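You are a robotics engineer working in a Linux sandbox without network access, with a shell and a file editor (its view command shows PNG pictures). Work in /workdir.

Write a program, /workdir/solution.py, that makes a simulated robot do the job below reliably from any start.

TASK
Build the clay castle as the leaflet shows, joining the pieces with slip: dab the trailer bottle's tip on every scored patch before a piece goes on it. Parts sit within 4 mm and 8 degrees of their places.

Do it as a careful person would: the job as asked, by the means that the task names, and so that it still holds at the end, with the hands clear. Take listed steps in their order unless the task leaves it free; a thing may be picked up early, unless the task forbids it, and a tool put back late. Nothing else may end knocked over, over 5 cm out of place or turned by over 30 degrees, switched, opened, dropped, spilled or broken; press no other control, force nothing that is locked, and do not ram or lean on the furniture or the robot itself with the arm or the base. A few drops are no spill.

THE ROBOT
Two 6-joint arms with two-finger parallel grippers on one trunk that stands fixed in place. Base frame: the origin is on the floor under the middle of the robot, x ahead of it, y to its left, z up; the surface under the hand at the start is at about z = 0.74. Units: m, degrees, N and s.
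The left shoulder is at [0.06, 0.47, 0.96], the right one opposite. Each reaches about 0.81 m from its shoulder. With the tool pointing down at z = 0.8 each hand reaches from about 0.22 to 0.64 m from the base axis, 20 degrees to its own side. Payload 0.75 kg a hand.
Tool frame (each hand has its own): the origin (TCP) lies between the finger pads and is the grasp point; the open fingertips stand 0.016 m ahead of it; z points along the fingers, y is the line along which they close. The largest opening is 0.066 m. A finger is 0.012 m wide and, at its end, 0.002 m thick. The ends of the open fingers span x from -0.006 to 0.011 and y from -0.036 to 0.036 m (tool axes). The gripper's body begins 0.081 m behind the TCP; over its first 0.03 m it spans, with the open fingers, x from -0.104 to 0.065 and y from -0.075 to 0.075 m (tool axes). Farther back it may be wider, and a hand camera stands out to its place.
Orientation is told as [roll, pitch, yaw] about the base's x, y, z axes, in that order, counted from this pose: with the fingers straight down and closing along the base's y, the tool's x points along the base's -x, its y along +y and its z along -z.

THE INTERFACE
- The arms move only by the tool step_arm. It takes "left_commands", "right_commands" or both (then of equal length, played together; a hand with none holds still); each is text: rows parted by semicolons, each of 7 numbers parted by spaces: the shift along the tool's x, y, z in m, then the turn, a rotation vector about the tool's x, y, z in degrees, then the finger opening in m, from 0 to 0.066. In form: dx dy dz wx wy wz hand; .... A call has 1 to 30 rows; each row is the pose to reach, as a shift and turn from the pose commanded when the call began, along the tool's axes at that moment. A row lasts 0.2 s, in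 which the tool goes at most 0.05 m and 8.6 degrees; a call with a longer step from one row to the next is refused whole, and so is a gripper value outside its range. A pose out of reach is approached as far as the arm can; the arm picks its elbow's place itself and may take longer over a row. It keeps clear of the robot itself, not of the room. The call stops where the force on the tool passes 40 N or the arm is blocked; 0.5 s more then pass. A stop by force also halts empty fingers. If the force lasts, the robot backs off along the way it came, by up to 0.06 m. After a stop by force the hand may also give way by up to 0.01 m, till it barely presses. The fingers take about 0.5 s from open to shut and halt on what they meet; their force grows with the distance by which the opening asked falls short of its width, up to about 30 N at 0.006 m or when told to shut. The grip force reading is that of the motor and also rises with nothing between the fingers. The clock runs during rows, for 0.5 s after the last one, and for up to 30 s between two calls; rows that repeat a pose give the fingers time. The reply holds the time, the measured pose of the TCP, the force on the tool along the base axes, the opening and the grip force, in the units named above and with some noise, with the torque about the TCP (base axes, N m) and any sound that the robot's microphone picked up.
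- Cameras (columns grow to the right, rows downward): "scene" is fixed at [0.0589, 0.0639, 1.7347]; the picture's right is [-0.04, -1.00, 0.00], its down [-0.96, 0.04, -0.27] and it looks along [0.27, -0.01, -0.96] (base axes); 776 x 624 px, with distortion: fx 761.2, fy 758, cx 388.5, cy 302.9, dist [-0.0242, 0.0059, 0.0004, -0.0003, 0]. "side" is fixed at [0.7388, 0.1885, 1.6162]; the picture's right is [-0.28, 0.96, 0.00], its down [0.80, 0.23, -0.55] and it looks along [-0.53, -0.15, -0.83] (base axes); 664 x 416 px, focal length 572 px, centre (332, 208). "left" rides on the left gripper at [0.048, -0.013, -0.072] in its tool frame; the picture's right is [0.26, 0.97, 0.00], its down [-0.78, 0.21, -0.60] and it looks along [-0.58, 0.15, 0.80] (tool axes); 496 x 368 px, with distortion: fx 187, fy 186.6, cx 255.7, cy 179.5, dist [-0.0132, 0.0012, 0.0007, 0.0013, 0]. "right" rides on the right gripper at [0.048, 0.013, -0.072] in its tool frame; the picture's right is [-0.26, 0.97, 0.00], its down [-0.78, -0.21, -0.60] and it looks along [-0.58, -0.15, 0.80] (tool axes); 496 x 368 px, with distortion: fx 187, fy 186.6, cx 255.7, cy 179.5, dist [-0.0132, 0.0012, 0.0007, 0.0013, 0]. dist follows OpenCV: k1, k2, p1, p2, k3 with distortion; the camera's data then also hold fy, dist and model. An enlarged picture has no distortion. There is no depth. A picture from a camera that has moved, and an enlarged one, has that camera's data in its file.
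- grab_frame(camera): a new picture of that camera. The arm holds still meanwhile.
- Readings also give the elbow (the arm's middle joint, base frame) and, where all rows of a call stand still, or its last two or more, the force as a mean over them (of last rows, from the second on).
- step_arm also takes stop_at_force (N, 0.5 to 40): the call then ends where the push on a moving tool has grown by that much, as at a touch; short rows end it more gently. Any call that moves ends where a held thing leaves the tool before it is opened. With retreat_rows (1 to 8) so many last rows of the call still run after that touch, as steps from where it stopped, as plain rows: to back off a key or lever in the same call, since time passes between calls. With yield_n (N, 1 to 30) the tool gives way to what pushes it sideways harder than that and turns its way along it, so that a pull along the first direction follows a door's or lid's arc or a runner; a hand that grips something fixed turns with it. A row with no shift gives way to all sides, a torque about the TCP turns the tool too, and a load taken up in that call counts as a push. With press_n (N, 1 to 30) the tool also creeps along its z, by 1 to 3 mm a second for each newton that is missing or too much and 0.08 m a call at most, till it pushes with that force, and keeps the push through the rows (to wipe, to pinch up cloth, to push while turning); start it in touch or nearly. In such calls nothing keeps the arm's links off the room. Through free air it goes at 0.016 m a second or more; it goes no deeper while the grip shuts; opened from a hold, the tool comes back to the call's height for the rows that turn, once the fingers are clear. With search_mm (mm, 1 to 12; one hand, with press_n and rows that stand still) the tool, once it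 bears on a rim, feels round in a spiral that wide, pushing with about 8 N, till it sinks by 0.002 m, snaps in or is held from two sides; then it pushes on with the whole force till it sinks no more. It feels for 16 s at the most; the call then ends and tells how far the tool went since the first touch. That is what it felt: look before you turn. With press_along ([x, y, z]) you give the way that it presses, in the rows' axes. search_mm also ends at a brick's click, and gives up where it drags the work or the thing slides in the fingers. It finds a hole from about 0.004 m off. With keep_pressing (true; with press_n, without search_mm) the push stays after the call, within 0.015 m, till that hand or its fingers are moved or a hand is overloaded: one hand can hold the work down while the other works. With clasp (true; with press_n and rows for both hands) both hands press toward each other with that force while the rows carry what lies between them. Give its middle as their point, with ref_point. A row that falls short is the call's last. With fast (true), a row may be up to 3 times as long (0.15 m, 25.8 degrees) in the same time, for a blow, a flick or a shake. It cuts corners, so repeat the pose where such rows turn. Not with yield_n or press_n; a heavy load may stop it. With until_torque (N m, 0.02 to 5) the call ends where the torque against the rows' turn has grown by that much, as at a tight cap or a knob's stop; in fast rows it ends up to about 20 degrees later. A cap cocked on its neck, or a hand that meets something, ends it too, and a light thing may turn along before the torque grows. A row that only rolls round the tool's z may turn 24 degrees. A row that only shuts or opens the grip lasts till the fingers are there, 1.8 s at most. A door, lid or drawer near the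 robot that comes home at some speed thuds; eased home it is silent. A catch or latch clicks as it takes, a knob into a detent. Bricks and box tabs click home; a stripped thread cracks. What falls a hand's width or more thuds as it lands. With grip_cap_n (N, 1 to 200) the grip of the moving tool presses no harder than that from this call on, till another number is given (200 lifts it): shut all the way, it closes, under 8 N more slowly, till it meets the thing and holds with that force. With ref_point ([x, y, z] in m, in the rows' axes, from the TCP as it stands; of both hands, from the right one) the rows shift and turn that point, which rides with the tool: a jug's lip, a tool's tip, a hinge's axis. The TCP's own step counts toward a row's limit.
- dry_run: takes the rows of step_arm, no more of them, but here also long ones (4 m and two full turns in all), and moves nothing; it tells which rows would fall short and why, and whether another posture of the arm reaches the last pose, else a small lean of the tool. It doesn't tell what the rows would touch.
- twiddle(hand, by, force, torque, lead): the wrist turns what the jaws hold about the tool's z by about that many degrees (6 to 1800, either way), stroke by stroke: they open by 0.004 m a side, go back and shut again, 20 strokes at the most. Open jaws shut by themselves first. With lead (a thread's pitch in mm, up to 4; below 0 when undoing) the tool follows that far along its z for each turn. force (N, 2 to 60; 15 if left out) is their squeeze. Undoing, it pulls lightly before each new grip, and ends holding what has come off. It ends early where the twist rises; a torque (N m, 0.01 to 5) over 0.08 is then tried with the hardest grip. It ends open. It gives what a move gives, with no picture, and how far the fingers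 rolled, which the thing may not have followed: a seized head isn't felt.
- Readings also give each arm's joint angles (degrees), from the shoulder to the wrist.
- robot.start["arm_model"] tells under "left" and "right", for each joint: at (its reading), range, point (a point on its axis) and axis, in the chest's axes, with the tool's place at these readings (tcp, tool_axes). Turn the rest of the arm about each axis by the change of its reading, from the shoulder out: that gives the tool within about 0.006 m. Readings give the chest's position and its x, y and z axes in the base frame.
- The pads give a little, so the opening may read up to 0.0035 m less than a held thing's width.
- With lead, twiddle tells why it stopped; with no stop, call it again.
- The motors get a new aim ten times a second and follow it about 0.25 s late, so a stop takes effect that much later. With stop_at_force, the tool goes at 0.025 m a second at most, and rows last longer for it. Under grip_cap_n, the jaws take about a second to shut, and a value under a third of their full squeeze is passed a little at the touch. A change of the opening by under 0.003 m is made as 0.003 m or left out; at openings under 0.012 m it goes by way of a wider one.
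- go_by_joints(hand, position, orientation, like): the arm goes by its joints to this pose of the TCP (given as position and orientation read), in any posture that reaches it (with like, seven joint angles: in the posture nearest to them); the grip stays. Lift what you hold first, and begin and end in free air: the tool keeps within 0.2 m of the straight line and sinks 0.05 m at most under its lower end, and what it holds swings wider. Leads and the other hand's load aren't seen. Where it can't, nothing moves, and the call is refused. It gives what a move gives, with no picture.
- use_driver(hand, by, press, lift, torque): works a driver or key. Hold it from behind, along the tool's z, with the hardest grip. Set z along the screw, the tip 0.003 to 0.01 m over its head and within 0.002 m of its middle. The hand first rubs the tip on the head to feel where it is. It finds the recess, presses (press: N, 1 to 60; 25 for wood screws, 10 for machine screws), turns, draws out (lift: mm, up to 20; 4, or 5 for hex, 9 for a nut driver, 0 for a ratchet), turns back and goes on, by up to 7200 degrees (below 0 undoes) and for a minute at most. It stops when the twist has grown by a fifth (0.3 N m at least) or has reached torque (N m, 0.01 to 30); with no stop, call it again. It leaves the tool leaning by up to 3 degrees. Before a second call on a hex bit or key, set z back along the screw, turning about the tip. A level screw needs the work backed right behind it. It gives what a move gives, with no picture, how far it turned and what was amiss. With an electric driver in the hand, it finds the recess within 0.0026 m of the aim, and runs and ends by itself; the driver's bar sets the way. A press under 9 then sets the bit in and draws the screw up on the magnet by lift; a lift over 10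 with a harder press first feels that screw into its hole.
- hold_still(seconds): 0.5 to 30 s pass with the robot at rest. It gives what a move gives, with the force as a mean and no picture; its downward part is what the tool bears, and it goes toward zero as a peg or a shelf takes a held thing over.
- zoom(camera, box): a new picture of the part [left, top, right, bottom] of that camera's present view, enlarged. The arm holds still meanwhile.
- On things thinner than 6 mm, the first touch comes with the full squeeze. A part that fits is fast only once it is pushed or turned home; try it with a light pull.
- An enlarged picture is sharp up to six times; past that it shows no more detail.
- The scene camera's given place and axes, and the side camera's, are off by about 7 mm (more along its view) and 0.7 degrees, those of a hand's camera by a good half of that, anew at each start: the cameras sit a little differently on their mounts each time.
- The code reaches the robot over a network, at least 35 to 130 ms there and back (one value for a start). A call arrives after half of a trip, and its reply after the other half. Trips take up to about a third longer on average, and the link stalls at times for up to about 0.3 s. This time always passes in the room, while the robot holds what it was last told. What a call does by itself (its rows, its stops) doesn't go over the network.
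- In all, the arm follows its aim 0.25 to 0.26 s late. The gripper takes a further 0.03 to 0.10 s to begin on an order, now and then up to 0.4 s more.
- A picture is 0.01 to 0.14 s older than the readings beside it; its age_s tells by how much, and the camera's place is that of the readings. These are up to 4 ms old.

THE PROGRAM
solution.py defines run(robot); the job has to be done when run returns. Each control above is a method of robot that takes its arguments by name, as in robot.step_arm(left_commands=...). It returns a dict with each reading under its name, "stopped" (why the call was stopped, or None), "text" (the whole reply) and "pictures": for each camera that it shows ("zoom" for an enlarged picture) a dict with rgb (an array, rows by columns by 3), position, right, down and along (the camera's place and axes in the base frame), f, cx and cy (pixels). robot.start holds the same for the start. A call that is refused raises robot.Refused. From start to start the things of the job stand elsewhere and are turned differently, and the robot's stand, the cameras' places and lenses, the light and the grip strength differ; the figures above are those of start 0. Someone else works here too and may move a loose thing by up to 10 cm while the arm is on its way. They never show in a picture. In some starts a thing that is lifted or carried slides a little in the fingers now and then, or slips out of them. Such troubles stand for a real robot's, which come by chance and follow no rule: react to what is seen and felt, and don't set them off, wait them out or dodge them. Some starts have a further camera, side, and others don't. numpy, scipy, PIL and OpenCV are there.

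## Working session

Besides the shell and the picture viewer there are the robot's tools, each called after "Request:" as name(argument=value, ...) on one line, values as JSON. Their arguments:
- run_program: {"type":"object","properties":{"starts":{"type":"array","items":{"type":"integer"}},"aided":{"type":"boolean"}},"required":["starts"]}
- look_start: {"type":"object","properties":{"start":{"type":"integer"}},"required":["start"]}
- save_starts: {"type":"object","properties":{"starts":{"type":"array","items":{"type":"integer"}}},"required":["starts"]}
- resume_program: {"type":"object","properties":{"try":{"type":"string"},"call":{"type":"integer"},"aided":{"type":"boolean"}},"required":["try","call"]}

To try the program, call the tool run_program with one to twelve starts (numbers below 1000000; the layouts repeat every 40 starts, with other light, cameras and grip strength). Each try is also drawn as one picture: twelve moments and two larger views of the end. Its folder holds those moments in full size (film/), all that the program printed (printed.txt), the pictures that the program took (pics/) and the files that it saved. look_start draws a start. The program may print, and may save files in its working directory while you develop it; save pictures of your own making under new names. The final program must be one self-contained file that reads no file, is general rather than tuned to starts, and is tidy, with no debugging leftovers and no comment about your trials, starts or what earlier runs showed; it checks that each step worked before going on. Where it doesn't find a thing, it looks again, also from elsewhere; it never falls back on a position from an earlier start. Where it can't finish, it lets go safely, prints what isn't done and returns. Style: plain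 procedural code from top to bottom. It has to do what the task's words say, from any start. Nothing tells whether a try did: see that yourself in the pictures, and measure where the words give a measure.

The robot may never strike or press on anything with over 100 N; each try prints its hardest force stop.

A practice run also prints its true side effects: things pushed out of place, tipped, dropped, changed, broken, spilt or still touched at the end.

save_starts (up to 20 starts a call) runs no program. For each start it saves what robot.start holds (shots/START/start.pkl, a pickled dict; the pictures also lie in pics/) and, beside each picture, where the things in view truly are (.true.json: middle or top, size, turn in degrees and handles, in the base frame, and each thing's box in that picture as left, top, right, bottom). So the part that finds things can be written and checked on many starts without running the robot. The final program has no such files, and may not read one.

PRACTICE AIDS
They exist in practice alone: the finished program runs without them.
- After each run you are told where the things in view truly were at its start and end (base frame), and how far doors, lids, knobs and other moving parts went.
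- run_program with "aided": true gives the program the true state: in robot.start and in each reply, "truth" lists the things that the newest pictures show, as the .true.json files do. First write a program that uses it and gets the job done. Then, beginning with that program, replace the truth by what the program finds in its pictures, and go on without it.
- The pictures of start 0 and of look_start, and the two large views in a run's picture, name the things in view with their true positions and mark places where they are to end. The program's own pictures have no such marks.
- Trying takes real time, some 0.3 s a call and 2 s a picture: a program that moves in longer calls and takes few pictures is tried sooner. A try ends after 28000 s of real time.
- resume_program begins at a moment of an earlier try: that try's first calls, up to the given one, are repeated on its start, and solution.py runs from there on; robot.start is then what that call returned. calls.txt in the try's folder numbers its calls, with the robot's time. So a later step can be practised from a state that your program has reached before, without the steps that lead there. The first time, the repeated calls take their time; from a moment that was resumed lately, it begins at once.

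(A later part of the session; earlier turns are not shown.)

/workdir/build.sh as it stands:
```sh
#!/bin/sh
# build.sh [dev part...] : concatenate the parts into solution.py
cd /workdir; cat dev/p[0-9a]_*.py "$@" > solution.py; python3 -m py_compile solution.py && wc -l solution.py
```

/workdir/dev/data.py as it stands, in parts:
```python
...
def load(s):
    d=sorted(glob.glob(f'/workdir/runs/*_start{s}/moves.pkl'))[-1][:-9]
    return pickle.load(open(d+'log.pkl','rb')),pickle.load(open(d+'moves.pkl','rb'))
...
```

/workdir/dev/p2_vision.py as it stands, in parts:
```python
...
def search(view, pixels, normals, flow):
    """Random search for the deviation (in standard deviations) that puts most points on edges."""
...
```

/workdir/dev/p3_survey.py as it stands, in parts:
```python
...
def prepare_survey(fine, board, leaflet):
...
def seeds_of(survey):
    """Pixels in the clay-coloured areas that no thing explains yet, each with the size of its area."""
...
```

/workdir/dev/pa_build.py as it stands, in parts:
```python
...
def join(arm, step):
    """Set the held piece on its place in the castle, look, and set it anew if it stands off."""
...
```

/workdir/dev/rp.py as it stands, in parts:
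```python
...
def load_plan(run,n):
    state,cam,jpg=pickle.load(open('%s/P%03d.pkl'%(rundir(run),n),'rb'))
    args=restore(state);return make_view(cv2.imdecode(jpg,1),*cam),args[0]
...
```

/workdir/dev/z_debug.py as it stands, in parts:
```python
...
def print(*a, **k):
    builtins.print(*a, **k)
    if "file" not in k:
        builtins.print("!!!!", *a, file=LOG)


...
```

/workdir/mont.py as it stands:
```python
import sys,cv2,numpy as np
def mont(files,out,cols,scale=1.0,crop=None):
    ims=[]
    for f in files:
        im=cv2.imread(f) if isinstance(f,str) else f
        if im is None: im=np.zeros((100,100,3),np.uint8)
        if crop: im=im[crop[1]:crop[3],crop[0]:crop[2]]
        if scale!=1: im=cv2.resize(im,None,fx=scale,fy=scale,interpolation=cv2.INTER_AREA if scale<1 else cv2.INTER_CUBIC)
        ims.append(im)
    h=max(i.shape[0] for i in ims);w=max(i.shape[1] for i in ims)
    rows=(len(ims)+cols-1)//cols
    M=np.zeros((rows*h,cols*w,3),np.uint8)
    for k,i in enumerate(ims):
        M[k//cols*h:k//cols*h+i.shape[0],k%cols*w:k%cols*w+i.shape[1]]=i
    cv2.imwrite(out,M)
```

```bash
cd /workdir && cat dev/ov.py dev/raw.py dev/rp.py | head -120; grep -v "settle\|fingers" runs/036_start65/log.txt | cut -c1-230 | head -70
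```

```text
import sys,cv2,numpy as np,glob
sys.path.insert(0,'/workdir')
from mont import mont
# ov.py cols scale run:n run:n ...
ims=[]
for a in sys.argv[3:]:
    run,n=a.split(':');r,s=run.split('_');f=glob.glob('/workdir/runs/%03d_start%s/[LP]%03d.jpg'%(int(r),s,int(n)))[0]
    im=(255*(cv2.imread(f)/255.)**.7).astype(np.uint8);cv2.putText(im,a,(5,20),0,.6,(0,255,255),2);ims.append(im)
mont(ims,'/tmp/a.png',int(sys.argv[1]),float(sys.argv[2]))
import sys,pickle,cv2,glob,numpy as np
sys.path.insert(0,'/workdir')
from mont import mont
ims=[]
for a in sys.argv[3:]:
    run,n=a.split(':');r,s=run.split('_')
    im=cv2.imdecode(pickle.load(open('/workdir/runs/%03d_start%s/L%03d.pkl'%(int(r),s,int(n)),'rb'))[2],1)[...,::-1]
    im=(255*(im/255.)**.8).astype(np.uint8).copy();cv2.putText(im,a,(5,20),0,.6,(0,255,255),2);ims.append(im)
print(ims[0].shape)
mont(ims,'/tmp/a.png',int(sys.argv[1]),float(sys.argv[2]))
exec(open('/workdir/dev/dbg.py').read())
import io
class Rob:
    class Refused(Exception): pass
class U(pickle.Unpickler):
    def persistent_load(s,p):
        return {'robot':lambda:Rob(),'shape':lambda:SHAPES[p[1]],'fixed':lambda:{'platform':PLATFORM,'table':TABLE}[p[1]],'rgb':lambda:None}[p[0]]()
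FLOOR0=SHAPES['floor']
def restore(state):
    SHAPES['floor']=FLOOR0
    w,extra=U(io.BytesIO(state)).load();vars(WORLD).clear();vars(WORLD).update(w);SHAPES['floor']=WORLD.floor.shape;return extra
def rundir(run): return glob.glob('/workdir/runs/%s*'%run)[0] if not os.path.isdir('/workdir/runs/'+run) else '/workdir/runs/'+run
def load_look(run,n):
    state,meta,png,truth=pickle.load(open('%s/L%03d.pkl'%(rundir(run),n),'rb'))
    args=restore(state);pic=dict(meta,rgb=cv2.imdecode(png,1))
    WORLD.robot.zoom=lambda **k:{'pictures':{'zoom':pic}}
    return args,truth
def load_plan(run,n):
    state,cam,jpg=pickle.load(open('%s/P%03d.pkl'%(rundir(run),n),'rb'))
    args=restore(state);return make_view(cv2.imdecode(jpg,1),*cam),args[0]
def tw(A,B):
    t=twist_between(A,B);return '%s%s'%((t[:3]/MM).round(1),(t[3:]/DEG).round(1))
def cached_plan(s):
    jpg,cam,B,L,lay=pickle.load(open('/workdir/plans/%d.pkl'%s,'rb'))
    return make_view(cv2.imdecode(jpg,1),*cam),body('board',B),body('leaflet',L),lay
[    0 c0 p0] recover 
[   10 c13 p9] P1 58.9s lost [] tipped [('bottle', 0), ('spire', 146)] unknown ['window wall', 'window wall', 'turret']
[   47 c17 p11] L2 l q0.96 0.2s tool[-1.2 -2.5 -0.2][ 3.3 -1.4 -1.5]
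[   49 c19 p12] L3 l q0.93 0.1s tool[ 0.2 0.9 -1.4][ 0.3 -0.3 0. ]
[   52 c21 p13] L4 l q0.95 0.1s tool[-0.9 -0.4 0.1][-0.  0.1 -0. ]
[   60 c26 p15] L5 r q1.05 0.2s tool[-1.3 -1.7 -0.2][-1.4 -2.7 1.6]
[   63 c28 p16] L6 r q0.85 0.2s tool[-1.9 0.1 -1.3][-0.5 0.1 0.2]
[   65 c30 p17] L7 r q1.01 0.1s tool[ 0.8 0.3 -0.2][-0.1 -0.2 0.1]
[   65 c30 p17] ROUND ['window wall', 'short wall', 'short wall', 'gate wall']
[   72 c33 p18] L8 l q0.65 0.3s tool[-1.5 0.3 -0.8][ 0. -0. -0.1] turret(135,0.70,0.46)[-0.9 -0.4 -0. ][ 0. -0.  0.5]
[   75 c35 p19] L9 l q0.58 0.6s tool[ 0.9 0.2 -0.2][ 0.3 -0.2 0. ] spire(76,0.79,0.59)[-8.6 17.9 -2.9][-69. -13.8 -21.7] MISSED gate wall(219,0.17)
[   79 c37 p20] L10 l q0.60 0.8s tool[ 0.4 1.3 -0.6][ 0.1 -0. -0.2] spire(132,0.63,0.52)[14.6 3.4 -1.8][-3.8 25. -2.3] MISSED gate wall(172,0.17)
[   82 c39 p21] L11 l q0.70 0.4s tool[ 0.6 -0.1 -1.2][-0.3 -0.1 0.1] spire(64,0.75,0.52)[-7.2 -4.9 3.8][ 6.2 -13.  0.7] MISSED gate wall(164,0.15)
[   86 c41 p22] L12 l q0.58 0.6s tool[-1.4 0.7 -0.6][ 0.2 -0.1 0.1] spire(142,0.61,0.39)[ 14.3 -13.  3.3][55.6 27.7 -0.3] MISSED gate wall(177,0.08)
[   92 c43 p23] L13 l q0.50 0.6s tool[ 0. -0.7 1. ][ 0.2 -0.2 -0.2] spire(115,0.53,0.26)[-17.7 17.6 -11.2][-63.9 -36.6 -5.5] MISSED gate wall(176,0.17)
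[   95 c45 p24] L14 l q0.44 0.7s tool[ 0.2 0.4 -0.1][-0.  0.1 0.1] spire(128,0.47,0.28)[0. 0. 0.][0. 0. 0.] MISSED gate wall(202,0.18)
!!!! 95 s: the spire is not where it seemed to lie
[   95 c45 p24] recover 
[  101 c56 p33] P15 23.6s lost [] tipped [('bottle', 0), ('gate wall', 17), ('spire', 77)] unknown ['gate wall']
[  130 c58 p34] L16 l q1.01 0.2s tool[-0.7 -0.7 1.2][ 0.1 -0.  0.1]
[  130 c58 p34] ROUND ['window wall', 'short wall', 'short wall', 'gate wall']
[  132 c60 p35] L17 l q0.41 0.6s tool[-0.  0.1 -0.6][-0. -0. -0.] gate wall(135,0.45,0.17)[0. 0. 0.][0. 0. 0.]
[  135 c62 p36] L18 l q1.00 0.2s tool[-0.4 -0.1 0.4][ 0. -0. 0.]
[  140 c64 p37] L19 l q0.45 1.0s tool[-0.1 -0.3 -0.3][ 0. 0. -0.] gate wall(184,0.48,0.31)[0. 0. 0.][0. 0. 0.]
[  145 c66 p38] L20 l q0.97 0.2s tool[-0.  0.2 0.3][0. 0.1 0.1]
[  151 c68 p39] L21 l q0.48 0.7s tool[-0.  0.1 -0.2][ 0. 0. -0.] gate wall(115,0.53,0.26)[0. 0. 0.][0. 0. 0.]
!!!! 151 s: the gate wall is not where it seemed to lie
[  151 c68 p39] recover 
[  158 c79 p48] P22 14.4s lost [] tipped [('bottle', 0), ('gate wall', 37), ('spire', 77)] unknown ['gate wall']
[  178 c81 p49] L23 l q1.03 0.2s tool[-0.1 -0.2 0.2][ 0. -0.  0.1]
[  178 c81 p49] ROUND ['window wall', 'short wall', 'short wall', 'gate wall']
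[  181 c83 p50] L24 l q0.64 0.6s tool[ 0.2 0.5 -0.3][ 0.  0.1 -0.1] gate wall(148,0.66,0.38)[ 2.7 1.7 -3.5][ 7.4 -10.8 -8.7]
[  185 c85 p51] L25 l q0.41 1.0s tool[-0.1 -0.  0.1][-0.1 -0.  0. ] gate wall(197,0.47,0.13)[0. 0. 0.][0. 0. 0.]
[  188 c87 p52] L26 l q0.96 0.2s tool[-0.1 -0.1 0.3][ 0. 0. -0.]
[  193 c89 p53] L27 l q0.48 0.7s tool[ 0.  0. -0.2][0. 0. 0.] gate wall(103,0.59,0.23)[0. 0. 0.][0. 0. 0.]
[  196 c91 p54] L28 l q1.03 0.2s tool[ 0.3 -0.3 0.4][-0.1 -0.  0. ]
[  200 c93 p55] L29 l q0.48 0.8s tool[-0. -0.2 -0.2][-0. 0. -0.] gate wall(238,0.51,0.44)[0. 0. 0.][0. 0. 0.]
[  205 c95 p56] L30 l q1.00 0.2s tool[-0.3 0. -0.2][-0. -0. 0.]
[  207 c97 p57] L31 l q0.69 0.6s tool[ 0.  0.2 -0.2][ 0.  0.1 -0.1] gate wall(151,0.71,0.53)[ 0.4 0.8 -1.4][1.3 0.7 1.2]
[  216 c100 p58] L32 r q0.53 0.8s tool[-1.8 -1.  1.1][ 0.1 -0.  0.1] spire(120,0.56,0.45)[ 5.8 21.8 5.6][-21.3 -1.2 -54.6]
[  220 c102 p59] L33 r q0.49 0.9s tool[ 0.3 -0.4 -0.3][ 0.  0. -0.1] spire(119,0.54,0.22)[0. 0. 0.][0. 0. 0.]
[  223 c104 p60] L34 r q1.01 0.2s tool[ 0.2 0.7 -0.1][ 0.1 0.2 -0.1]
[  228 c106 p61] L35 r q0.35 0.7s tool[0.3 0.1 0.1][0.1 0. 0. ] spire(124,0.40,0.34)[0. 0. 0.][0. 0. 0.]
[  233 c108 p62] L36 r q0.98 0.2s tool[ 0.6 -0.2 -0.2][-0.1 -0. -0. ]
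[  238 c110 p63] L37 r q0.66 0.7s tool[-1.3 2.8 1. ][ 0.2 0.3 -0. ] spire(94,0.69,0.48)[ -8.5 -29.4 -3.9][-12.3  4.2  6.5]
[  244 c112 p64] L38 r q0.56 0.7s tool[-0.8 0.  0.4][0. 0.1 0.2] spire(143,0.59,0.32)[ 2.2 16.4 13.4][-8.7 15.9 3. ]
[  248 c114 p65] L39 r q0.57 0.9s tool[ 0.3 -0.1 -0.6][ 0.1 -0.3 -0.1] spire(111,0.60,0.35)[-14.1  2.8 -19.1][ 23. -54.1 -48.1]
!!!! 248 s: the spire is not where it seemed to lie
[  248 c114 p65] recover 
[  255 c125 p74] P40 23.1s lost [] tipped [('bottle', 0), ('spire', 145)] unknown []
[  255 c125 p74] ROUND ['window wall', 'short wall', 'short wall', 'gate wall']
[  282 c127 p75] L41 l q0.64 0.7s tool[-0.2 -0.5 1. ][ 0.2 -0.  0.1] spire(49,0.68,0.37)[-11.2 -23.7 -2.7][ 28.4 -10.2 -34. ] MISSED gate wall(252,0.19)
[  286 c129 p76] L42 l q0.47 1.2s tool[ 0.1 -0.1 -0.5][-0.1 0.1 -0. ] spire(110,0.50,0.44)[0. 0. 0.][0. 0. 0.] MISSED gate wall(191,0.10)
[  291 c131 p77] L43 l q0.98 0.2s tool[-0.2 -0.  0. ][-0.1 0.1 -0. ]
[  296 c133 p78] L44 l q0.66 0.6s tool[-0.5 1.5 0.1][ 0. -0.3 0.1] spire(70,0.83,0.39)[16.3 18.5 0.2][-24.7 20.5 38.2]
[  298 c135 p79] L45 l q0.61 0.8s tool[ 0.9 -1.  0.6][-0. -0.1 0.1] spire(110,0.66,0.41)[ 7.6 11.4 3. ][-22.1  7.9 -0.8] MISSED gate wall(201,0.10)
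[  304 c137 p80] L46 l q0.53 0.7s tool[ 0.2 0.6 -1.1][ 0.3 -0.1 -0. ] spire(113,0.62,0.26)[-18.4 12.3 -7.5][ -9. -15.6  4.5] MISSED gate wall(205,0.20)
[  310 c139 p81] L47 l q0.60 0.6s tool[-0.8 0.4 -1.1][-0.1 0.5 0.1] spire(111,0.69,0.51)[12.4 -9.7 -2.8][ 8.9 13.5 -2.1] MISSED gate wall(230,0.09)
!!!! 310 s: the spire is not where it seemed to lie
[  310 c139 p81] recover 
[  317 c150 p90] P48 14.3s lost [] tipped [('bottle', 0), ('gate wall', 26)] unknown ['gate wall']
[  317 c150 p90] ROUND ['window wall', 'short wall', 'short wall', 'gate wall']
[  336 c152 p91] L49 l q0.53 0.5s tool[ 0.1 -0.5 0.7][0.1 0.3 0.1] gate wall(146,0.56,0.28)[ 2.1 -28.2  1. ][-56.3 -5.8 -30.5]
[  341 c154 p92] L50 l q0.51 1.0s tool[0.8 0.2 1.8][ 0. -0.1 0.1] gate wall(155,0.54,0.45)[-17.4 -12.8 32.1][-60.1 36.1  8.1]
[  348 c156 p93] L51 l q0.48 0.6s tool[-0.  0.1 -1.1][ 0. -0.1 -0.1] gate wall(144,0.50,0.40)[0. 0. 0.][0. 0. 0.]
[  350 c158 p94] L52 l q1.05 0.2s tool[-0.6 -0.6 -0. ][ 0. -0. -0.]
[  353 c160 p95] L53 l q0.54 0.8s tool[ 0.1 0.2 -0.7][ 0.1 -0.1 -0.1] gate wall(103,0.65,0.27)[ -1.  16.9 -12.7][ -0.4 -13.4 -6.6]
[  359 c162 p96] L54 l q0.39 0.7s tool[-0.  0.2 0.4][ 0. -0.1 0. ] gate wall(107,0.44,0.16)[0. 0. 0.][0. 0. 0.]
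[  363 c164 p97] L55 l q1.02 0.2s tool[-0.5 -0.5 -0.2][ 0. -0.  0.1]
[  367 c166 p98] L56 l q0.42 1.0s tool[-0.2 0.2 -0. ][-0. -0.1 -0. ] gate wall(162,0.44,0.22)[0. 0. 0.][0. 0. 0.]
```

```bash
cd /workdir && export OMP_NUM_THREADS=1; python3 - <<'E'
import json
T=json.load(open('truth_all.json'))
t=T['25'] if isinstance(T,dict) else T[25]
print(type(t))
for x in (t if isinstance(t,list) else t.values()):
    print(x if not isinstance(x,dict) else {k:v for k,v in x.items() if k in('name','centre','size','yaw','tilt')})
E
python3 dev/ov.py 1 0.8 36_65:1
```

```text
<class 'list'>
{'name': 'castle floor', 'centre': [0.493, -0.026, 0.753], 'size': [0.19, 0.093, 0.01], 'yaw': 100.0, 'tilt': 0}
{'name': 'gate wall', 'centre': [0.423, 0.17, 0.776], 'size': [0.084, 0.01, 0.055], 'yaw': -90.0, 'tilt': 0}
{'name': 'window wall', 'centre': [0.495, 0.155, 0.776], 'size': [0.084, 0.01, 0.055], 'yaw': -90.0, 'tilt': 0}
{'name': 'short wall', 'centre': [0.383, 0.04, 0.776], 'size': [0.032, 0.01, 0.055], 'yaw': 78.0, 'tilt': 0}
{'name': 'round tower', 'centre': [0.494, 0.245, 0.783], 'size': [0.036, 0.036, 0.07], 'yaw': -56.0, 'tilt': 0}
{'name': 'cone roof', 'centre': [0.385, -0.155, 0.769], 'size': [0.044, 0.044, 0.041], 'yaw': -120.0, 'tilt': 0}
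{'name': 'short wall', 'centre': [0.308, -0.014, 0.776], 'size': [0.032, 0.01, 0.055], 'yaw': 132.0, 'tilt': 0}
{'name': 'round tower', 'centre': [0.333, 0.058, 0.783], 'size': [0.036, 0.036, 0.07], 'yaw': 97.0, 'tilt': 0}
{'name': 'cone roof', 'centre': [0.312, -0.192, 0.769], 'size': [0.044, 0.044, 0.041], 'yaw': 82.0, 'tilt': 0}
{'name': 'battlement roof', 'centre': [0.475, -0.198, 0.758], 'size': [0.088, 0.058, 0.019], 'yaw': -90.0, 'tilt': 0}
{'name': 'square turret', 'centre': [0.323, 0.155, 0.762], 'size': [0.03, 0.03, 0.028], 'yaw': -5.0, 'tilt': 0}
{'name': 'pyramid spire', 'centre': [0.38, 0.14, 0.765], 'size': [0.036, 0.036, 0.034], 'yaw': 157.0, 'tilt': 0}
{'name': 'clay pieces board', 'centre': [0.415, -0.02, 0.744], 'size': [0.66, 0.235, 0.009], 'yaw': -90.0, 'tilt': 0}
{'name': 'slip trailer bottle', 'centre': [0.445, -0.305, 0.829], 'size': [0.038, 0.038, 0.138], 'yaw': -90.0, 'tilt': 0}
{'name': 'wire scoring tool', 'centre': [0.573, 0.259, 0.746], 'size': [0.142, 0.014, 0.012], 'yaw': -86.0, 'tilt': 9}
{'name': 'trailer stand', 'centre': [0.445, -0.305, 0.786], 'size': [0.064, 0.064, 0.076], 'yaw': -90.0, 'tilt': 0}
```

View /tmp/a.png

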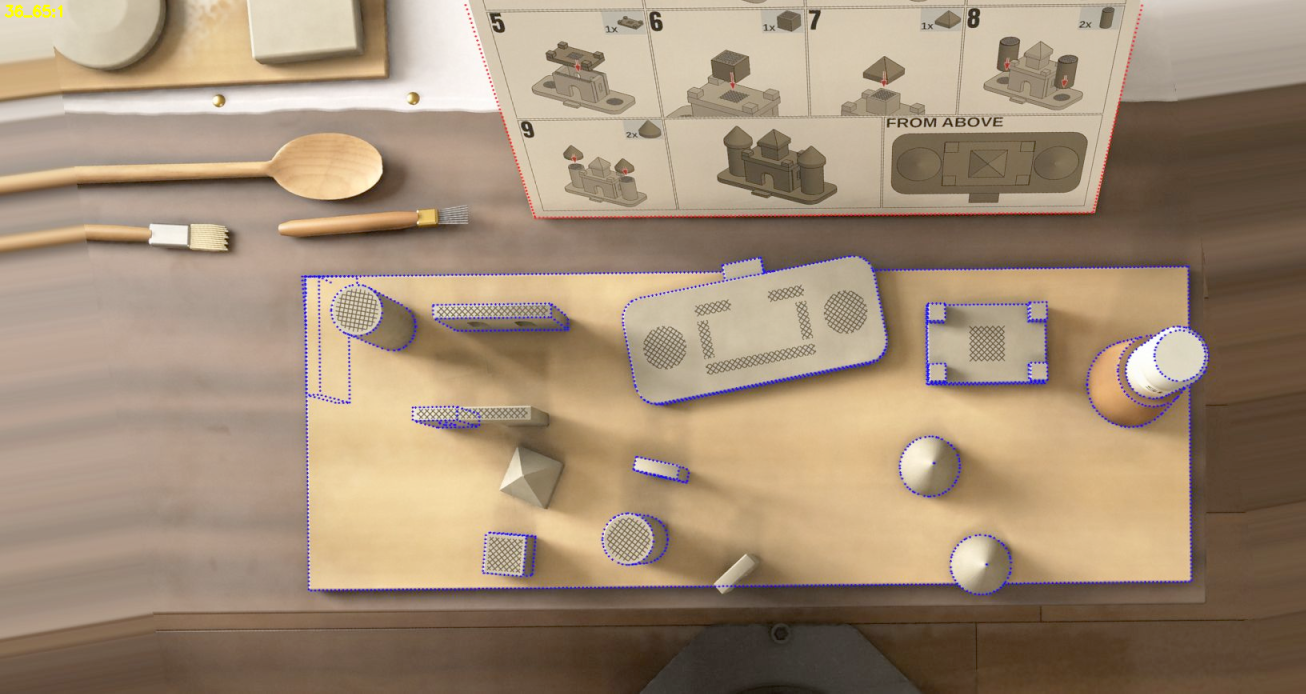

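```bash
cd /workdir && export OMP_NUM_THREADS=1; ./build.sh dev/z_debug.py; cat dev/dbg.py; cat dev/dettest.py; cat > /tmp/d1.py <<'E'
exec(open('/workdir/dev/rp.py').read())
plan,check=load_plan('036_start65',1)
S=prepare_survey(plan,WORLD.board,WORLD.leaflet)
im=np.dstack([S.clay*255]*3).astype(np.uint8); im[S.barred>0]//=3
for s,a in seeds_of(S): cv2.circle(im,tuple(int(n) for n in s),3,(0,0,255),-1)
cv2.imwrite('/tmp/a.png',cv2.resize(im,None,fx=1.6,fy=1.6))
E
python3 /tmp/d1.py
```

```text
2634 solution.py
import sys,os,glob,pickle,json,time
sys.path.insert(0,'/workdir');sys.path.insert(0,'/workdir/dev')
for _f in sorted(glob.glob('/workdir/dev/p[0-9a]_*.py')): exec(compile(open(_f).read(),_f,'exec'))
from mont import mont
from data import load
np.set_printoptions(precision=3,suppress=True,linewidth=200)
NAMES={'castle floor':'floor','gate wall':'gate wall','window wall':'window wall','short wall':'short wall','round tower':'tower','cone roof':'cone','battlement roof':'roof','square turret':'turret','pyramid spire':'spire','slip trailer bottle':'bottle','trailer stand':'stand','clay pieces board':'board'}
def truth_bodies(ts,all=False):
    out={}
    for t in ts:
        if t['name'] in NAMES and (all or t['tilt']<3):
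            k=NAMES[t['name']];R=rot_z(t['yaw']*DEG);b=body(k,pose(R,np.array(t['centre'])-R@SHAPES[k].middle));b.tilt=t['tilt'];b.c=np.array(t['centre'])
            if t['tilt']<3: b.T[2,3]=t['foot_top_z'][0]
            out[(k,tuple(np.round(t['centre'],2)))]=b
    return list(out.values())
def draw(view,things,k=2,screens=(),step=3,box=None,gamma=0.8,color=(0,0,255)):
    im=cv2.resize((255*(view.rgb[...,::-1]/255.)**gamma).astype(np.uint8),None,fx=k,fy=k,interpolation=cv2.INTER_CUBIC)
    for t in things:
        for u in edge_points(view,t,step,things,screens)[1]:
            cv2.circle(im,tuple(np.round(((u+.5)*k-.5)*4).astype(int)),3,color,-1,cv2.LINE_AA,2)
    if box: im=im[int(box[1]*k):int(box[3]*k),int(box[0]*k):int(box[2]*k)]
    return im
def mosaic_of(s):
    log=load(s)[0];raw=view_of(log[0]['pic']);board=find_board(raw)
    c=board.T[:2,3];m=plan_view(raw.T[:3,3],c-[0.2,0.42],c+[0.32,0.56],0.6*MM);paint(m,raw);like=m.rgb.copy()
    for e in log:
        if e['tag']=='tile': paint(m,view_of(e['pic']),like)
    allt={}
    for e in log:
        for t in e['truth'] or []: allt[t['name'],tuple(np.round(t['centre'],2))]=t
    return m,board,list(allt.values())
exec(open('/workdir/dev/rp.py').read())
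TA=json.load(open('/workdir/truth_all.json'))
def test(s):
    plan,b,l,lay=cached_plan(s);WORLD.board,WORLD.leaflet,WORLD.refuted,WORLD.arms=b,l,[],[]
    WORLD.things=[body(k,np.eye(4)) for k in ("floor","stand","bottle",*LONG_WALLS,"roof","turret","spire",*2*["short wall","tower","cone"])]
    for t in WORLD.things: t.lost=True
    WORLD.floor,WORLD.stand,WORLD.bottle,*WORLD.pieces=WORLD.things
    t0=time.time();sc={}
    global accept
    def accept(sv,t): sc[id(t)]=(t.kind,round(float(t.score),2));_acc(sv,t)
    locate(plan,True)
    TB=truth_bodies(TA[str(lay)],True);fl=[t for t in TB if t.kind=='floor'][0]
    off=middle_of(WORLD.floor)-fl.c;off[2]=0;bad=[]
    for t in WORLD.things:
        c=[x for x in TB if outline_kind(x)==outline_kind(t)]
        if not c: continue
        C=corners_of(t);m=(C.min(0)+C.max(0))/2-off;x=min(c,key=lambda x:np.linalg.norm(x.c-m));e=np.linalg.norm(x.c-m)
        if t.lost or e>.009 or (x.tilt>3 and t.flat and t.kind!='turret'): bad.append((t.kind,'LOST' if t.lost else round(e*1000),x.tilt,round(tilt_of(t.T)/DEG)))
    print(s,'%.0fs'%(time.time()-t0),bad,'low',sorted(sc.values(),key=lambda v:v[1])[:2],flush=True)
_acc=accept
if __name__=='__main__':
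    from multiprocessing import Pool
    Pool(2).map(test,[int(a) for a in sys.argv[1:]] or sorted(int(f[:-4]) for f in os.listdir('/workdir/plans')),1)
```

View /tmp/a.png

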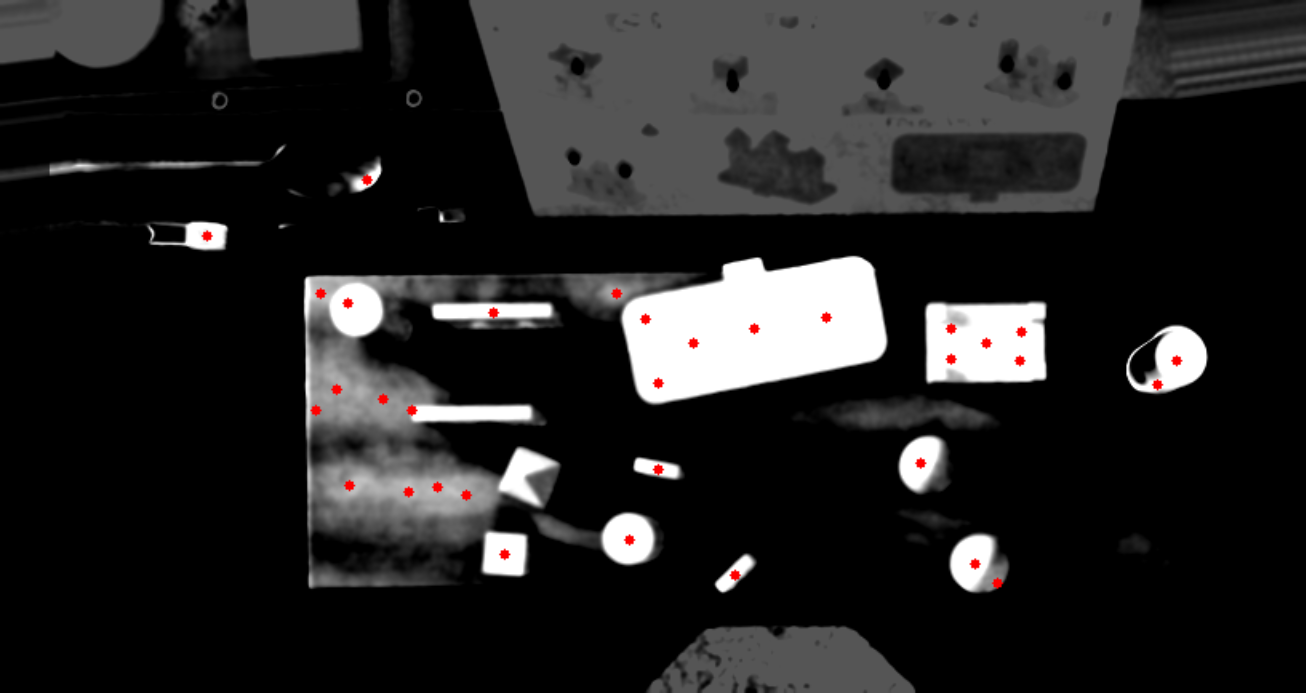

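```bash
cd /workdir && grep -n "short wall" runs/036_start65/log.txt | cut -c1-260 | sed -n 1,40p | grep -v ROUND
```

```text
169:[  556 c285 p146] pick short wall right tilt 20 at [377.4  35.5 748. ] cost 1.5
171:[  568 c288 p147] L89 r q0.71 0.1s tool[ 0.  0.8 -0.7][ 0.1 -0.2 0.1] short wall(177,0.73,0.68)[-0. -0.4 -0. ][-0. -0.1 0.9]
175:[  575 c292 p147] join short wall
190:[  597 c306 p151] L93 r q0.73 0.1s tool[0.4 0.2 0. ][ 0. -0. -0.] short wall(70,0.79,0.45)[-3. -0.1 -0. ][ 0. -0.  0.1] floor(458,0.75,0.80)[-1.2 -0.5 0. ][ 0.  0. -0.6] true-mine [-0.7 -0.8  0.7]
191:[  599 c308 p152] L94 r q0.59 0.2s tool[-0.1 -0.3 -0.2][-0.  0. -0.1] short wall(72,0.61,0.41)[-0.2 0.1 -0. ][-0.  0.  0.6] floor(388,0.85,0.79)[-0.3 0.3 0. ][ 0. 0. -0.] true-mine [-0.8 -0.6  0.7]
198:[  606 c312 p154] pick short wall left tilt 30 at [414.5 192.4 748. ] cost 2.9
200:[  615 c315 p155] L97 l q0.74 0.1s tool[-0.6 0.7 -0.8][ 0.1 -0.1 0. ] short wall(196,0.76,0.68)[-0.3 -0.3 -0. ][-0.  0. -0.2]
203:[  620 c318 p155] join short wall
216:[  641 c332 p161] L103 l q0.56 0.2s tool[ 0.2 0.1 -0. ][-0. 0. 0.] short wall(49,0.58,0.31)[-1.6 -0.3 -0. ][ 0. -0.  1.2] floor(374,0.80,0.79)[0.3 0.2 0. ][ 0. -0. -0.] true-mine [ 13.6 -72.1   0.6]
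217:[  642 c334 p162] L104 l q0.63 0.2s tool[-0.2 0. -0.2][0. 0. 0.1] short wall(63,0.65,0.39)[0.7 0.2 0. ][-0. -0. -1.] floor(311,0.80,0.72)[-0.1 -0.1 0. ][-0.  0.  0.1] true-mine [ 12.8 -72.4   0.6]
```

```bash
cd /workdir && grep -n '!!!!' runs/036_start67/log.txt | cut -c1-200; awk '{t=$2+0; if ($1=="[" && ((t>=455 && t<=500) || (t>=700 && t<=745))) print}' runs/036_start67/log.txt | cut -c1-240
```

```text
221:!!!! 486 s: the right hand lost its hold
350:!!!! 733 s: the left hand lost its hold
364:!!!! 780 s: the tower is not where it seemed to lie
376:!!!! 826 s: the tower is not where it seemed to lie
386:!!!! 864 s: the tower is not where it seemed to lie
398:!!!! 911 s: the tower is not where it seemed to lie
410:!!!! 968 s: the tower is not where it seemed to lie
[  456 c239 p80] L72 r q0.82/1.00 0.1s tool[-0.1 -0. -0.4][0.1 0.1 0.1] held(294)[0.3 0.3 0.2][-0.3 0.2 -0.2] true-mine [ 0.9  2.8 -0.1]
[  456 c239 p80] put_down bottle on stand
[  463 c240 p80]     settle miss [1. 2.6 0.6][-0.1 -0.4 -0.1] F [-1.0, -1.1, 0.9]
[  463 c241 p81] L73 r q0.89/0.94 0.1s tool[-0.1 -0.1 -0.1][ 0.1 0.1 -0. ] stand(80,0.96,0.86)[-0.1 -0.7 0. ][ 0. -0. 0.] held(260)[ 0.8 -0.1 -0.3][0.1 0.4 0.3] true-mine [0.2 0.3 0.7]
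[  465 c242 p81]     settle miss [-0. -1.8 -1.2][0.1 0.2 0. ] F [-0.1, 0.0, 1.1]
[  465 c243 p82] L74 r q0.89/0.88 0.1s tool[-0. -0.2 0.1][-0. -0. 0.] stand(81,0.90,0.81)[-0. -0.1 0. ][ 0. -0. -0.] held(260)[-0.  0.1 0. ][-0. -0. -0.] true-mine [-0.4  0.7  0.5]
[  468 c244 p82]     settle touch miss [ 0.5 -0.8 2.7][-0.1 -0.1 0.1] F [0.0, 0.4, 4.0]
[  468 c244 p82]   touch_down -> 0.2 0.0s
[  470 c246 p82]     fingers 62.4 -> 62.8
[  472 c247 p82] pick roof right tilt 30 at [ 450.8 -142.   748. ] cost 2.7
[  477 c248 p82]     settle miss [-1.8 -0.8 2.8][0.2 0.7 0.4] F [1.5, 0.7, 2.4]
[  477 c249 p83] L75 r q0.59 0.3s tool[-0.7 0.6 0.5][0.2 0.3 0. ] roof(548,0.61,0.52)[-0.4 0.4 -0. ][-0. -0.1 0.2]
[  480 c250 p83]     settle miss [-0.1 -0.6 0.4][ 0.2 -0. -0. ] F [1.0, 0.7, 2.1]
[  481 c251 p83]     fingers 0.0 -> 57.3
[  483 c252 p83] join roof
[  486 c253 p83] recover 
[  491 c262 p90] P76 3.7s lost [] tipped [('bottle', 0), ('turret', 91), ('tower', 89)] unknown []
[  491 c262 p90] ROUND ['roof']
[  491 c262 p90] pick roof right tilt 30 at [ 451.2 -137.9  748. ] cost 2.7
[  702 c368 p120]     settle miss [-1.5 1.7 0.1][-0.1 -0.1 -0.1] F [1.1, -0.6, 0.9]
[  702 c369 p121] L107 l q0.90 0.1s tool[-0.1 0. -0. ][ 0. -0. -0.] held(230)[ 1.3 -0.1 6.3][ 0.5 -2.6 -0.3] true-mine [ 0.3 -0.7 -0. ]
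[  704 c370 p121]     settle miss [-0.1 -1.2 -0.2][-0.4 0.1 -0.1] F [2.2, -1.2, 0.9]
[  704 c371 p122] L108 l q0.90/0.86 0.1s tool[0.2 0.7 0.1][ 0.1 0. -0.1] held(209)[-0.5 0.  7.1][-0.2 -3.7 -0. ] true-mine [-0.3 -0.5  0.4]
[  707 c372 p122]     settle miss [-0.6 0.2 -0.6][ 0.1 0. -0.1] F [1.0, -0.7, 1.4]
[  707 c373 p123] L109 l q0.91 0.0s tool[-0. -0.1 -0. ][-0. -0. 0.] held(216)[-0. -0.  0.2][-0.3 -0.1 -0. ] true-mine [-0.6 -0.4  0.1]
[  710 c374 p123]     settle touch miss [-0.6 -0.2 2.3][-0.  0.2 -0.1] F [0.2, -0.7, 9.0]
[  710 c374 p123]   touch_down -> -0.2 0.0s
[  712 c376 p123]     fingers 59.8 -> 59.6
[  713 c378 p124] L110 l q0.84 0.1s tool[-0.1 -0.1 0.3][-0.  0.1 0.1] tower(162,0.86,0.72)[-0.1 -0.3 0. ][ 0. -0. 0.]
[  713 c378 p124] pick tower left tilt 10 at [323.6 257.  748. ] cost 3.6
[  723 c380 p124]     settle miss [ 1.2 -1.3 1.1][-0.1 0.4 0.1] F [0.2, -0.5, 2.5]
[  723 c381 p125] L111 l q0.66 0.2s tool[-0.4 -0.8 0.5][ 0.3 -0.  0.1] tower(155,0.68,0.58)[ 0.7 0.4 -0. ][-0.1 0.1 -0. ]
[  726 c382 p125]     settle miss [-1.3 0.7 -0.2][-0.3 -0.1 0. ] F [0.5, -0.1, 2.0]
[  728 c383 p125]     settle miss [ 0.4 -0.6 -0.7][ 0.1 0.1 -0.2] F [1.3, 0.6, 2.2]
[  729 c384 p125]     fingers 0.0 -> 34.7
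[  731 c385 p125] put_down tower on board
[  733 c386 p125] recover 
[  739 c395 p132] P112 2.7s lost [] tipped [('bottle', 0), ('tower', 75), ('tower', 90)] unknown ['tower']
[  739 c395 p132] ROUND ['spire', 'tower', 'tower']
```

```bash
cd /workdir && awk '{t=$2+0; if ($1=="[" && ((t>=640 && t<=702))) print}' runs/036_start67/log.txt | grep -v settle| cut -c1-200; python3 dev/ov.py 2 0.45 36_67:76 36_67:112; cp /tmp/a.png /tmp/b.png; python3 dev/ov.py 3 0.6 36_67:107 36_67:110 36_67:111; python3 -c "
import cv2,numpy as np
a=cv2.imread('/tmp/a.png');b=cv2.imread('/tmp/b.png');w=max(a.shape[1],b.shape[1])
cv2.imwrite('/tmp/a.png',np.vstack([np.pad(x,((0,0),(0,w-x.shape[1]),(0,0))) for x in (b,a)]))"
```

```text
[  641 c336 p111] L97 l q0.70/0.59 0.4s tool[-0.2 -0.5 -0.4][ 0.1 -0.1 -0.1] floor(325,0.64,0.44)[ 0. -2.4 0. ][-0.2 0.1 -0.2] held(145)[0.6 0.2 3.6][-0.1 -2.7 -0.2] true-mine [ 1.1 -0.1  0.5]
[  644 c338 p112] L98 l q0.72/0.81 0.1s tool[0.4 0.1 0.3][-0. -0.1 0. ] held(137)[-0.3 -0.  0.2][ 0. -0.3 -0.4] true-mine [1.2 0.1 0. ]
[  646 c340 p113] L99 l q0.70/0.98 0.1s tool[-0.3 -0.1 -0.2][ 0.1 -0.1 -0.1] held(113)[ 0.  0.1 -0.1][ 0. -0.1 0.5] true-mine [1.1 0.  0.1]
[  649 c342 p114] L100 l q0.74/0.82 0.1s tool[-0.2 0.1 -0.6][-0.1 0.1 -0. ] held(112)[-0.5 -0.1 0.5][ 0.1 -1.4 0. ] true-mine [ 0.8 -0.5  0.5]
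[  652 c343 p114]   touch_down -> -0.1 0.0s
[  654 c344 p114]   touch_down -> 0.1 0.0s
[  657 c346 p114]     fingers 53.4 -> 52.9
[  657 c347 p115] L101 l q0.59 0.3s tool[ 0.3 -0.1 0.3][-0. -0.1 0. ] turret(75,0.87,0.40)[ 0.5 0.3 -0.1][-0.  0.  0.9] floor(365,0.61,0.47)[-0.4 0.4 0.1][ 0.1 0. -0.1] true-mine [0.  0.  0.7]
[  658 c348 p115]     fingers 0.0 -> 29.0
[  661 c349 p115]   touch_down -> -0.5 0.0s
[  663 c351 p115]     fingers 53.4 -> 52.9
[  663 c352 p116] L102 l q0.58 0.3s tool[-0.2 -0.1 0.3][-0. -0.1 -0.1] turret(94,0.74,0.42)[-0.1 0.4 -0. ][-0.  0.  0.1] floor(365,0.60,0.48)[-0.1 0. -0. ][ 0.  0. -0.2] true-mine [0.2 0.  0.6]
[  665 c354 p117] L103 l q0.60 0.3s tool[-0.2 0.1 0.7][ 0.1 0.1 -0.1] turret(176,0.71,0.69)[ 0.2 -0.2 -0. ][-0. -0.  0.4] floor(155,0.70,0.32)[ 0.2 -0. -0. ][-0.1 0.  0.3] true-mine [0.2 0.2 0.6]
[  665 c354 p117] measure_castle -1
[  670 c356 p118] L104 l q0.71 0.1s tool[-0.5 -0.2 -0.9][-0.1 0.  0. ] floor(769,0.73,0.68)[-0.4 0.8 0. ][0. 0. 0.]
[  670 c356 p118]    seats true-mine  win -0.7 0.6 sho 0.0 0.2 sho -0.7 -0.3 gat -1.1 -0.4 roo -0.3 -0.3 tur -0.8 -0.2
[  670 c356 p118] measure_castle 1
[  673 c358 p119] L105 l q0.65 0.2s tool[-0.  0.3 0. ][-0.2 0.  0.1] floor(640,0.67,0.56)[-0. 0. 0.][ 0.1 -0.  0.1]
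[  673 c358 p119]    seats true-mine  win -0.7 0.6 sho -0.0 0.3 sho -0.7 -0.3 gat -0.7 -0.5 roo -0.2 -0.2 tur -0.9 -0.2
[  673 c358 p119] ROUND ['spire', 'tower', 'tower']
[  673 c358 p119] pick tower left tilt 15 at [545.2 233.9 758.6] cost 7.6
[  682 c361 p120] L106 l q0.79 0.1s tool[-0.2 0.6 0.1][-0.1 0.1 -0.1] tower(189,0.81,0.72)[-0.4 -0.1 2.2][-0.2 3.4 -1.4]
[  691 c365 p120]     fingers 0.0 -> 34.7
[  693 c366 p120] put_down tower on board
[  702 c369 p121] L107 l q0.90 0.1s tool[-0.1 0. -0. ][ 0. -0. -0.] held(230)[ 1.3 -0.1 6.3][ 0.5 -2.6 -0.3] true-mine [ 0.3 -0.7 -0. ]
```

View /tmp/a.png

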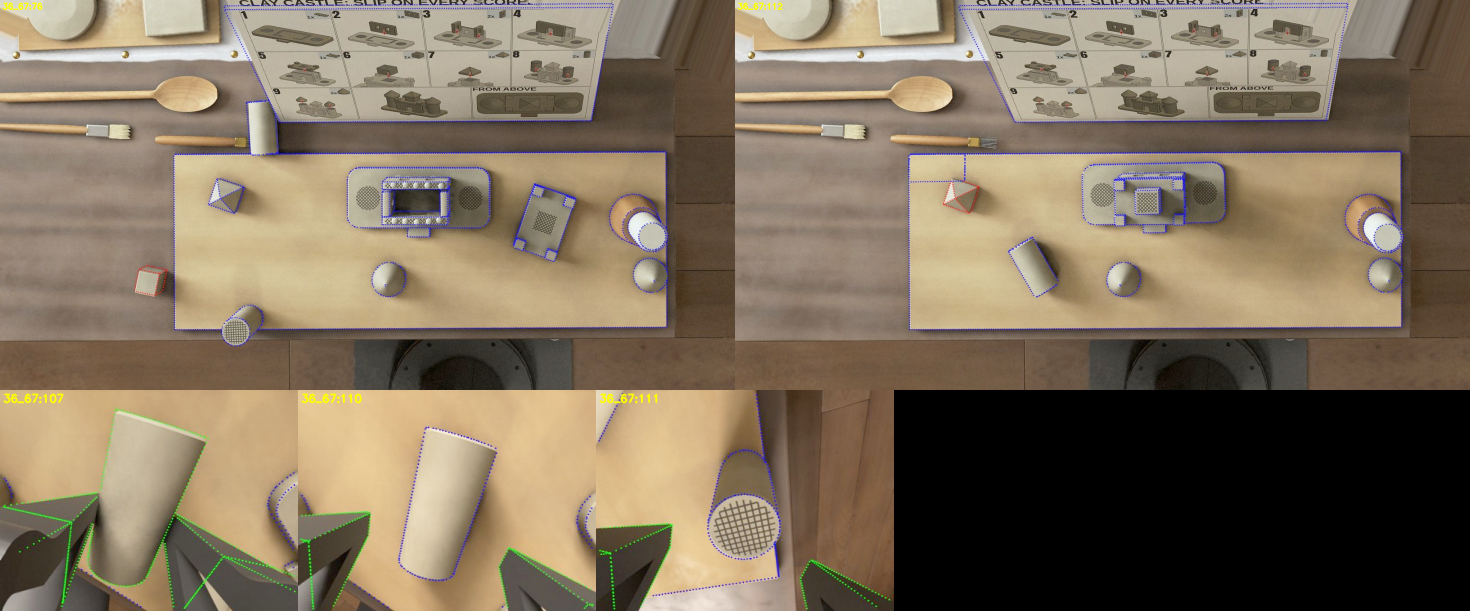

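```bash
cd /workdir && python3 - <<'E'
import glob,re
for d in sorted(glob.glob('runs/03[2-7]_*')):
    try: L=open(d+'/log.txt').read().split('\n')
    except: continue
    ev=[];held=None;picks=0;first=True
    for l in L:
        m=re.search(r'\] pick (.*?) (left|right) tilt (\d+)',l)
        if m: held=m.group(1);picks+=1;first=True
        m=re.search(r'held\(\d+\)\[(.*?)\]\[(.*?)\]',l)
        if m:
            v=[float(x) for x in m.group(1).split()];r=[float(x) for x in m.group(2).split()]
            if (v[0]**2+v[2]**2)**.5>(3 if not first else 4.5) and held!='bottle' or held=='bottle' and abs(v[2])>3.5: ev.append('%s:%.0f'%(held[:5],(v[0]**2+v[2]**2)**.5))
            first=False
        if 'lost its hold' in l: ev.append('LOST(%s)'%held[:7])
    print(d[5:],picks,' '.join(ev))
E
```

```text
032_start40 14 gate :5 bottl:5 LOST(tower)
032_start45 9 short:4 short:3
032_start47 17 bottl:5 windo:4 bottl:10
032_start53 18 LOST(spire)
033_start44 20 bottl:6 bottl:9
033_start48 22 
033_start49 25 
033_start51 18 bottl:6 LOST(bottle)
033_start52 17 bottl:4
033_start56 19 short:8
033_start57 17 short:4 short:4
033_start59 7 
033_start60 0 
033_start62 19 short:6
033_start64 23 
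033_start66 21 
034_start66 0 
035_start66 0 
036_start60 0 
036_start65 6 short:5 short:3
036_start67 12 LOST(roof) tower:6 tower:7 LOST(tower)
036_start68 19 bottl:6 short:4 gate :7 tower:5
036_start69 23 
036_start70 18 
036_start71 21 bottl:5 windo:13 LOST(window ) windo:6 windo:4 bottl:5
036_start75 22 short:4
036_start78 18 bottl:6 tower:5 bottl:5 LOST(cone)
036_start84 21 short:4 roof:5 bottl:5
036_start85 17 short:5
036_start99 1 windo:14
```

Request:
save_starts(starts=[1000,1001,1002,1003,1004,1005,1006,1007,1008,1009,1010,1011,1012,1013,1014,1015,1016,1017,1018,1019])

```text
shots/1000: start.pkl, pics/000_scene.true.json, pics/000_right.true.json, pics/000_left.true.json, pics/000_side.true.json
shots/1001: start.pkl, pics/000_scene.true.json, pics/000_right.true.json, pics/000_left.true.json, pics/000_side.true.json
shots/1002: start.pkl, pics/000_scene.true.json, pics/000_right.true.json, pics/000_left.true.json, pics/000_side.true.json
shots/1003: start.pkl, pics/000_scene.true.json, pics/000_right.true.json, pics/000_left.true.json, pics/000_side.true.json
shots/1004: start.pkl, pics/000_scene.true.json, pics/000_right.true.json, pics/000_left.true.json, pics/000_side.true.json
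shots/1005: start.pkl, pics/000_scene.true.json, pics/000_right.true.json, pics/000_left.true.json, pics/000_side.true.json
shots/1006: start.pkl, pics/000_scene.true.json, pics/000_right.true.json, pics/000_left.true.json, pics/000_side.true.json
shots/1007: start.pkl, pics/000_scene.true.json, pics/000_right.true.json, pics/000_left.true.json, pics/000_side.true.json
shots/1008: start.pkl, pics/000_scene.true.json, pics/000_right.true.json, pics/000_left.true.json, pics/000_side.true.json
shots/1009: start.pkl, pics/000_scene.true.json, pics/000_right.true.json, pics/000_left.true.json, pics/000_side.true.json
shots/1010: start.pkl, pics/000_scene.true.json, pics/000_right.true.json, pics/000_left.true.json, pics/000_side.true.json
shots/1011: start.pkl, pics/000_scene.true.json, pics/000_right.true.json, pics/000_left.true.json, pics/000_side.true.json
shots/1012: start.pkl, pics/000_scene.true.json, pics/000_right.true.json, pics/000_left.true.json, pics/000_side.true.json
shots/1013: start.pkl, pics/000_scene.true.json, pics/000_right.true.json, pics/000_left.true.json, pics/000_side.true.json
shots/1014: start.pkl, pics/000_scene.true.json, pics/000_right.true.json, pics/000_left.true.json, pics/000_side.true.json
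shots/1015: start.pkl, pics/000_scene.true.json, pics/000_right.true.json, pics/000_left.true.json, pics/000_side.true.json
shots/1016: start.pkl, pics/000_scene.true.json, pics/000_right.true.json, pics/000_left.true.json, pics/000_side.true.json
shots/1017: start.pkl, pics/000_scene.true.json, pics/000_right.true.json, pics/000_left.true.json, pics/000_side.true.json
shots/1018: start.pkl, pics/000_scene.true.json, pics/000_right.true.json, pics/000_left.true.json, pics/000_side.true.json
shots/1019: start.pkl, pics/000_scene.true.json, pics/000_right.true.json, pics/000_left.true.json, pics/000_side.true.json
```

```bash
cd /workdir && cat dev/plans.py; ls plans | wc -l; ls shots/25 shots/25/pics; du -sh runs shots; df -h . | tail -1
```

```text
exec(open('/workdir/dev/rp.py').read())
# cache all first plans: /tmp/plans/NAME.pkl = (png, cam, boardT, leafletT, layout)
os.makedirs('/workdir/plans',exist_ok=True)
for d in sorted(glob.glob('/workdir/runs/*/P001.pkl')):
    run=d.split('/')[-2];s=int(run.split('start')[1]);out='/workdir/plans/%d.pkl'%s
    if os.path.exists(out): continue
    state,cam,jpg=pickle.load(open(d,'rb'));restore(state)
    pickle.dump((jpg,cam,WORLD.board.T,WORLD.leaflet.T,s%40),open(out,'wb'))
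for s in (4,9,19,35,0,2,6,8,11,12,16,20,22,24,27,28):
    out='/workdir/plans/%d.pkl'%s
    if os.path.exists(out): continue
    plan,board,_=mosaic_of(s)
    for share in (1,.5): fit(plan,[board],[freedom(None,share*spread([2,2,10],[.6,.6,.5]),middle_of(board))],[PLATFORM],step=5)
    lf=body('leaflet',board.T@pose(None,(0.025,0.1535,0)))
    fit(cropped(plan,middle_of(lf),.35,1.5*MM),[lf],[freedom([lf],spread([6,15,0],[0,0,1.5]),lf.T[:3,3].copy())])
    pickle.dump((cv2.imencode('.png',plan.rgb)[1],(plan.T,plan.f,*plan.centre),board.T,lf.T,s),open(out,'wb'))
22
shots/25:
pics
start.pkl

shots/25/pics:
000_left.json
000_left.png
000_left.true.json
000_right.json
000_right.png
000_right.true.json
000_scene.json
000_scene.png
000_scene.true.json
000_side.json
000_side.png
000_side.true.json
5.3G	runs
291M	shots
/dev/vda        252G  7.3G   74G   9% /
```

Request:
save_starts(starts=[1020,1021,1022,1023,1024,1025,1026,1027,1028,1029,1030,1031,1032,1033,1034,1035,1036,1037,1038,1039])

```text
shots/1020: start.pkl, pics/000_scene.true.json, pics/000_right.true.json, pics/000_left.true.json, pics/000_side.true.json
shots/1021: start.pkl, pics/000_scene.true.json, pics/000_right.true.json, pics/000_left.true.json, pics/000_side.true.json
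shots/1022: start.pkl, pics/000_scene.true.json, pics/000_right.true.json, pics/000_left.true.json, pics/000_side.true.json
shots/1023: start.pkl, pics/000_scene.true.json, pics/000_right.true.json, pics/000_left.true.json, pics/000_side.true.json
shots/1024: start.pkl, pics/000_scene.true.json, pics/000_right.true.json, pics/000_left.true.json, pics/000_side.true.json
shots/1025: start.pkl, pics/000_scene.true.json, pics/000_right.true.json, pics/000_left.true.json, pics/000_side.true.json
shots/1026: start.pkl, pics/000_scene.true.json, pics/000_right.true.json, pics/000_left.true.json, pics/000_side.true.json
shots/1027: start.pkl, pics/000_scene.true.json, pics/000_right.true.json, pics/000_left.true.json, pics/000_side.true.json
shots/1028: start.pkl, pics/000_scene.true.json, pics/000_right.true.json, pics/000_left.true.json, pics/000_side.true.json
shots/1029: start.pkl, pics/000_scene.true.json, pics/000_right.true.json, pics/000_left.true.json, pics/000_side.true.json
shots/1030: start.pkl, pics/000_scene.true.json, pics/000_right.true.json, pics/000_left.true.json, pics/000_side.true.json
shots/1031: start.pkl, pics/000_scene.true.json, pics/000_right.true.json, pics/000_left.true.json, pics/000_side.true.json
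shots/1032: start.pkl, pics/000_scene.true.json, pics/000_right.true.json, pics/000_left.true.json, pics/000_side.true.json
shots/1033: start.pkl, pics/000_scene.true.json, pics/000_right.true.json, pics/000_left.true.json, pics/000_side.true.json
shots/1034: start.pkl, pics/000_scene.true.json, pics/000_right.true.json, pics/000_left.true.json, pics/000_side.true.json
shots/1035: start.pkl, pics/000_scene.true.json, pics/000_right.true.json, pics/000_left.true.json, pics/000_side.true.json
shots/1036: start.pkl, pics/000_scene.true.json, pics/000_right.true.json, pics/000_left.true.json, pics/000_side.true.json
shots/1037: start.pkl, pics/000_scene.true.json, pics/000_right.true.json, pics/000_left.true.json, pics/000_side.true.json
shots/1038: start.pkl, pics/000_scene.true.json, pics/000_right.true.json, pics/000_left.true.json, pics/000_side.true.json
shots/1039: start.pkl, pics/000_scene.true.json, pics/000_right.true.json, pics/000_left.true.json, pics/000_side.true.json
```

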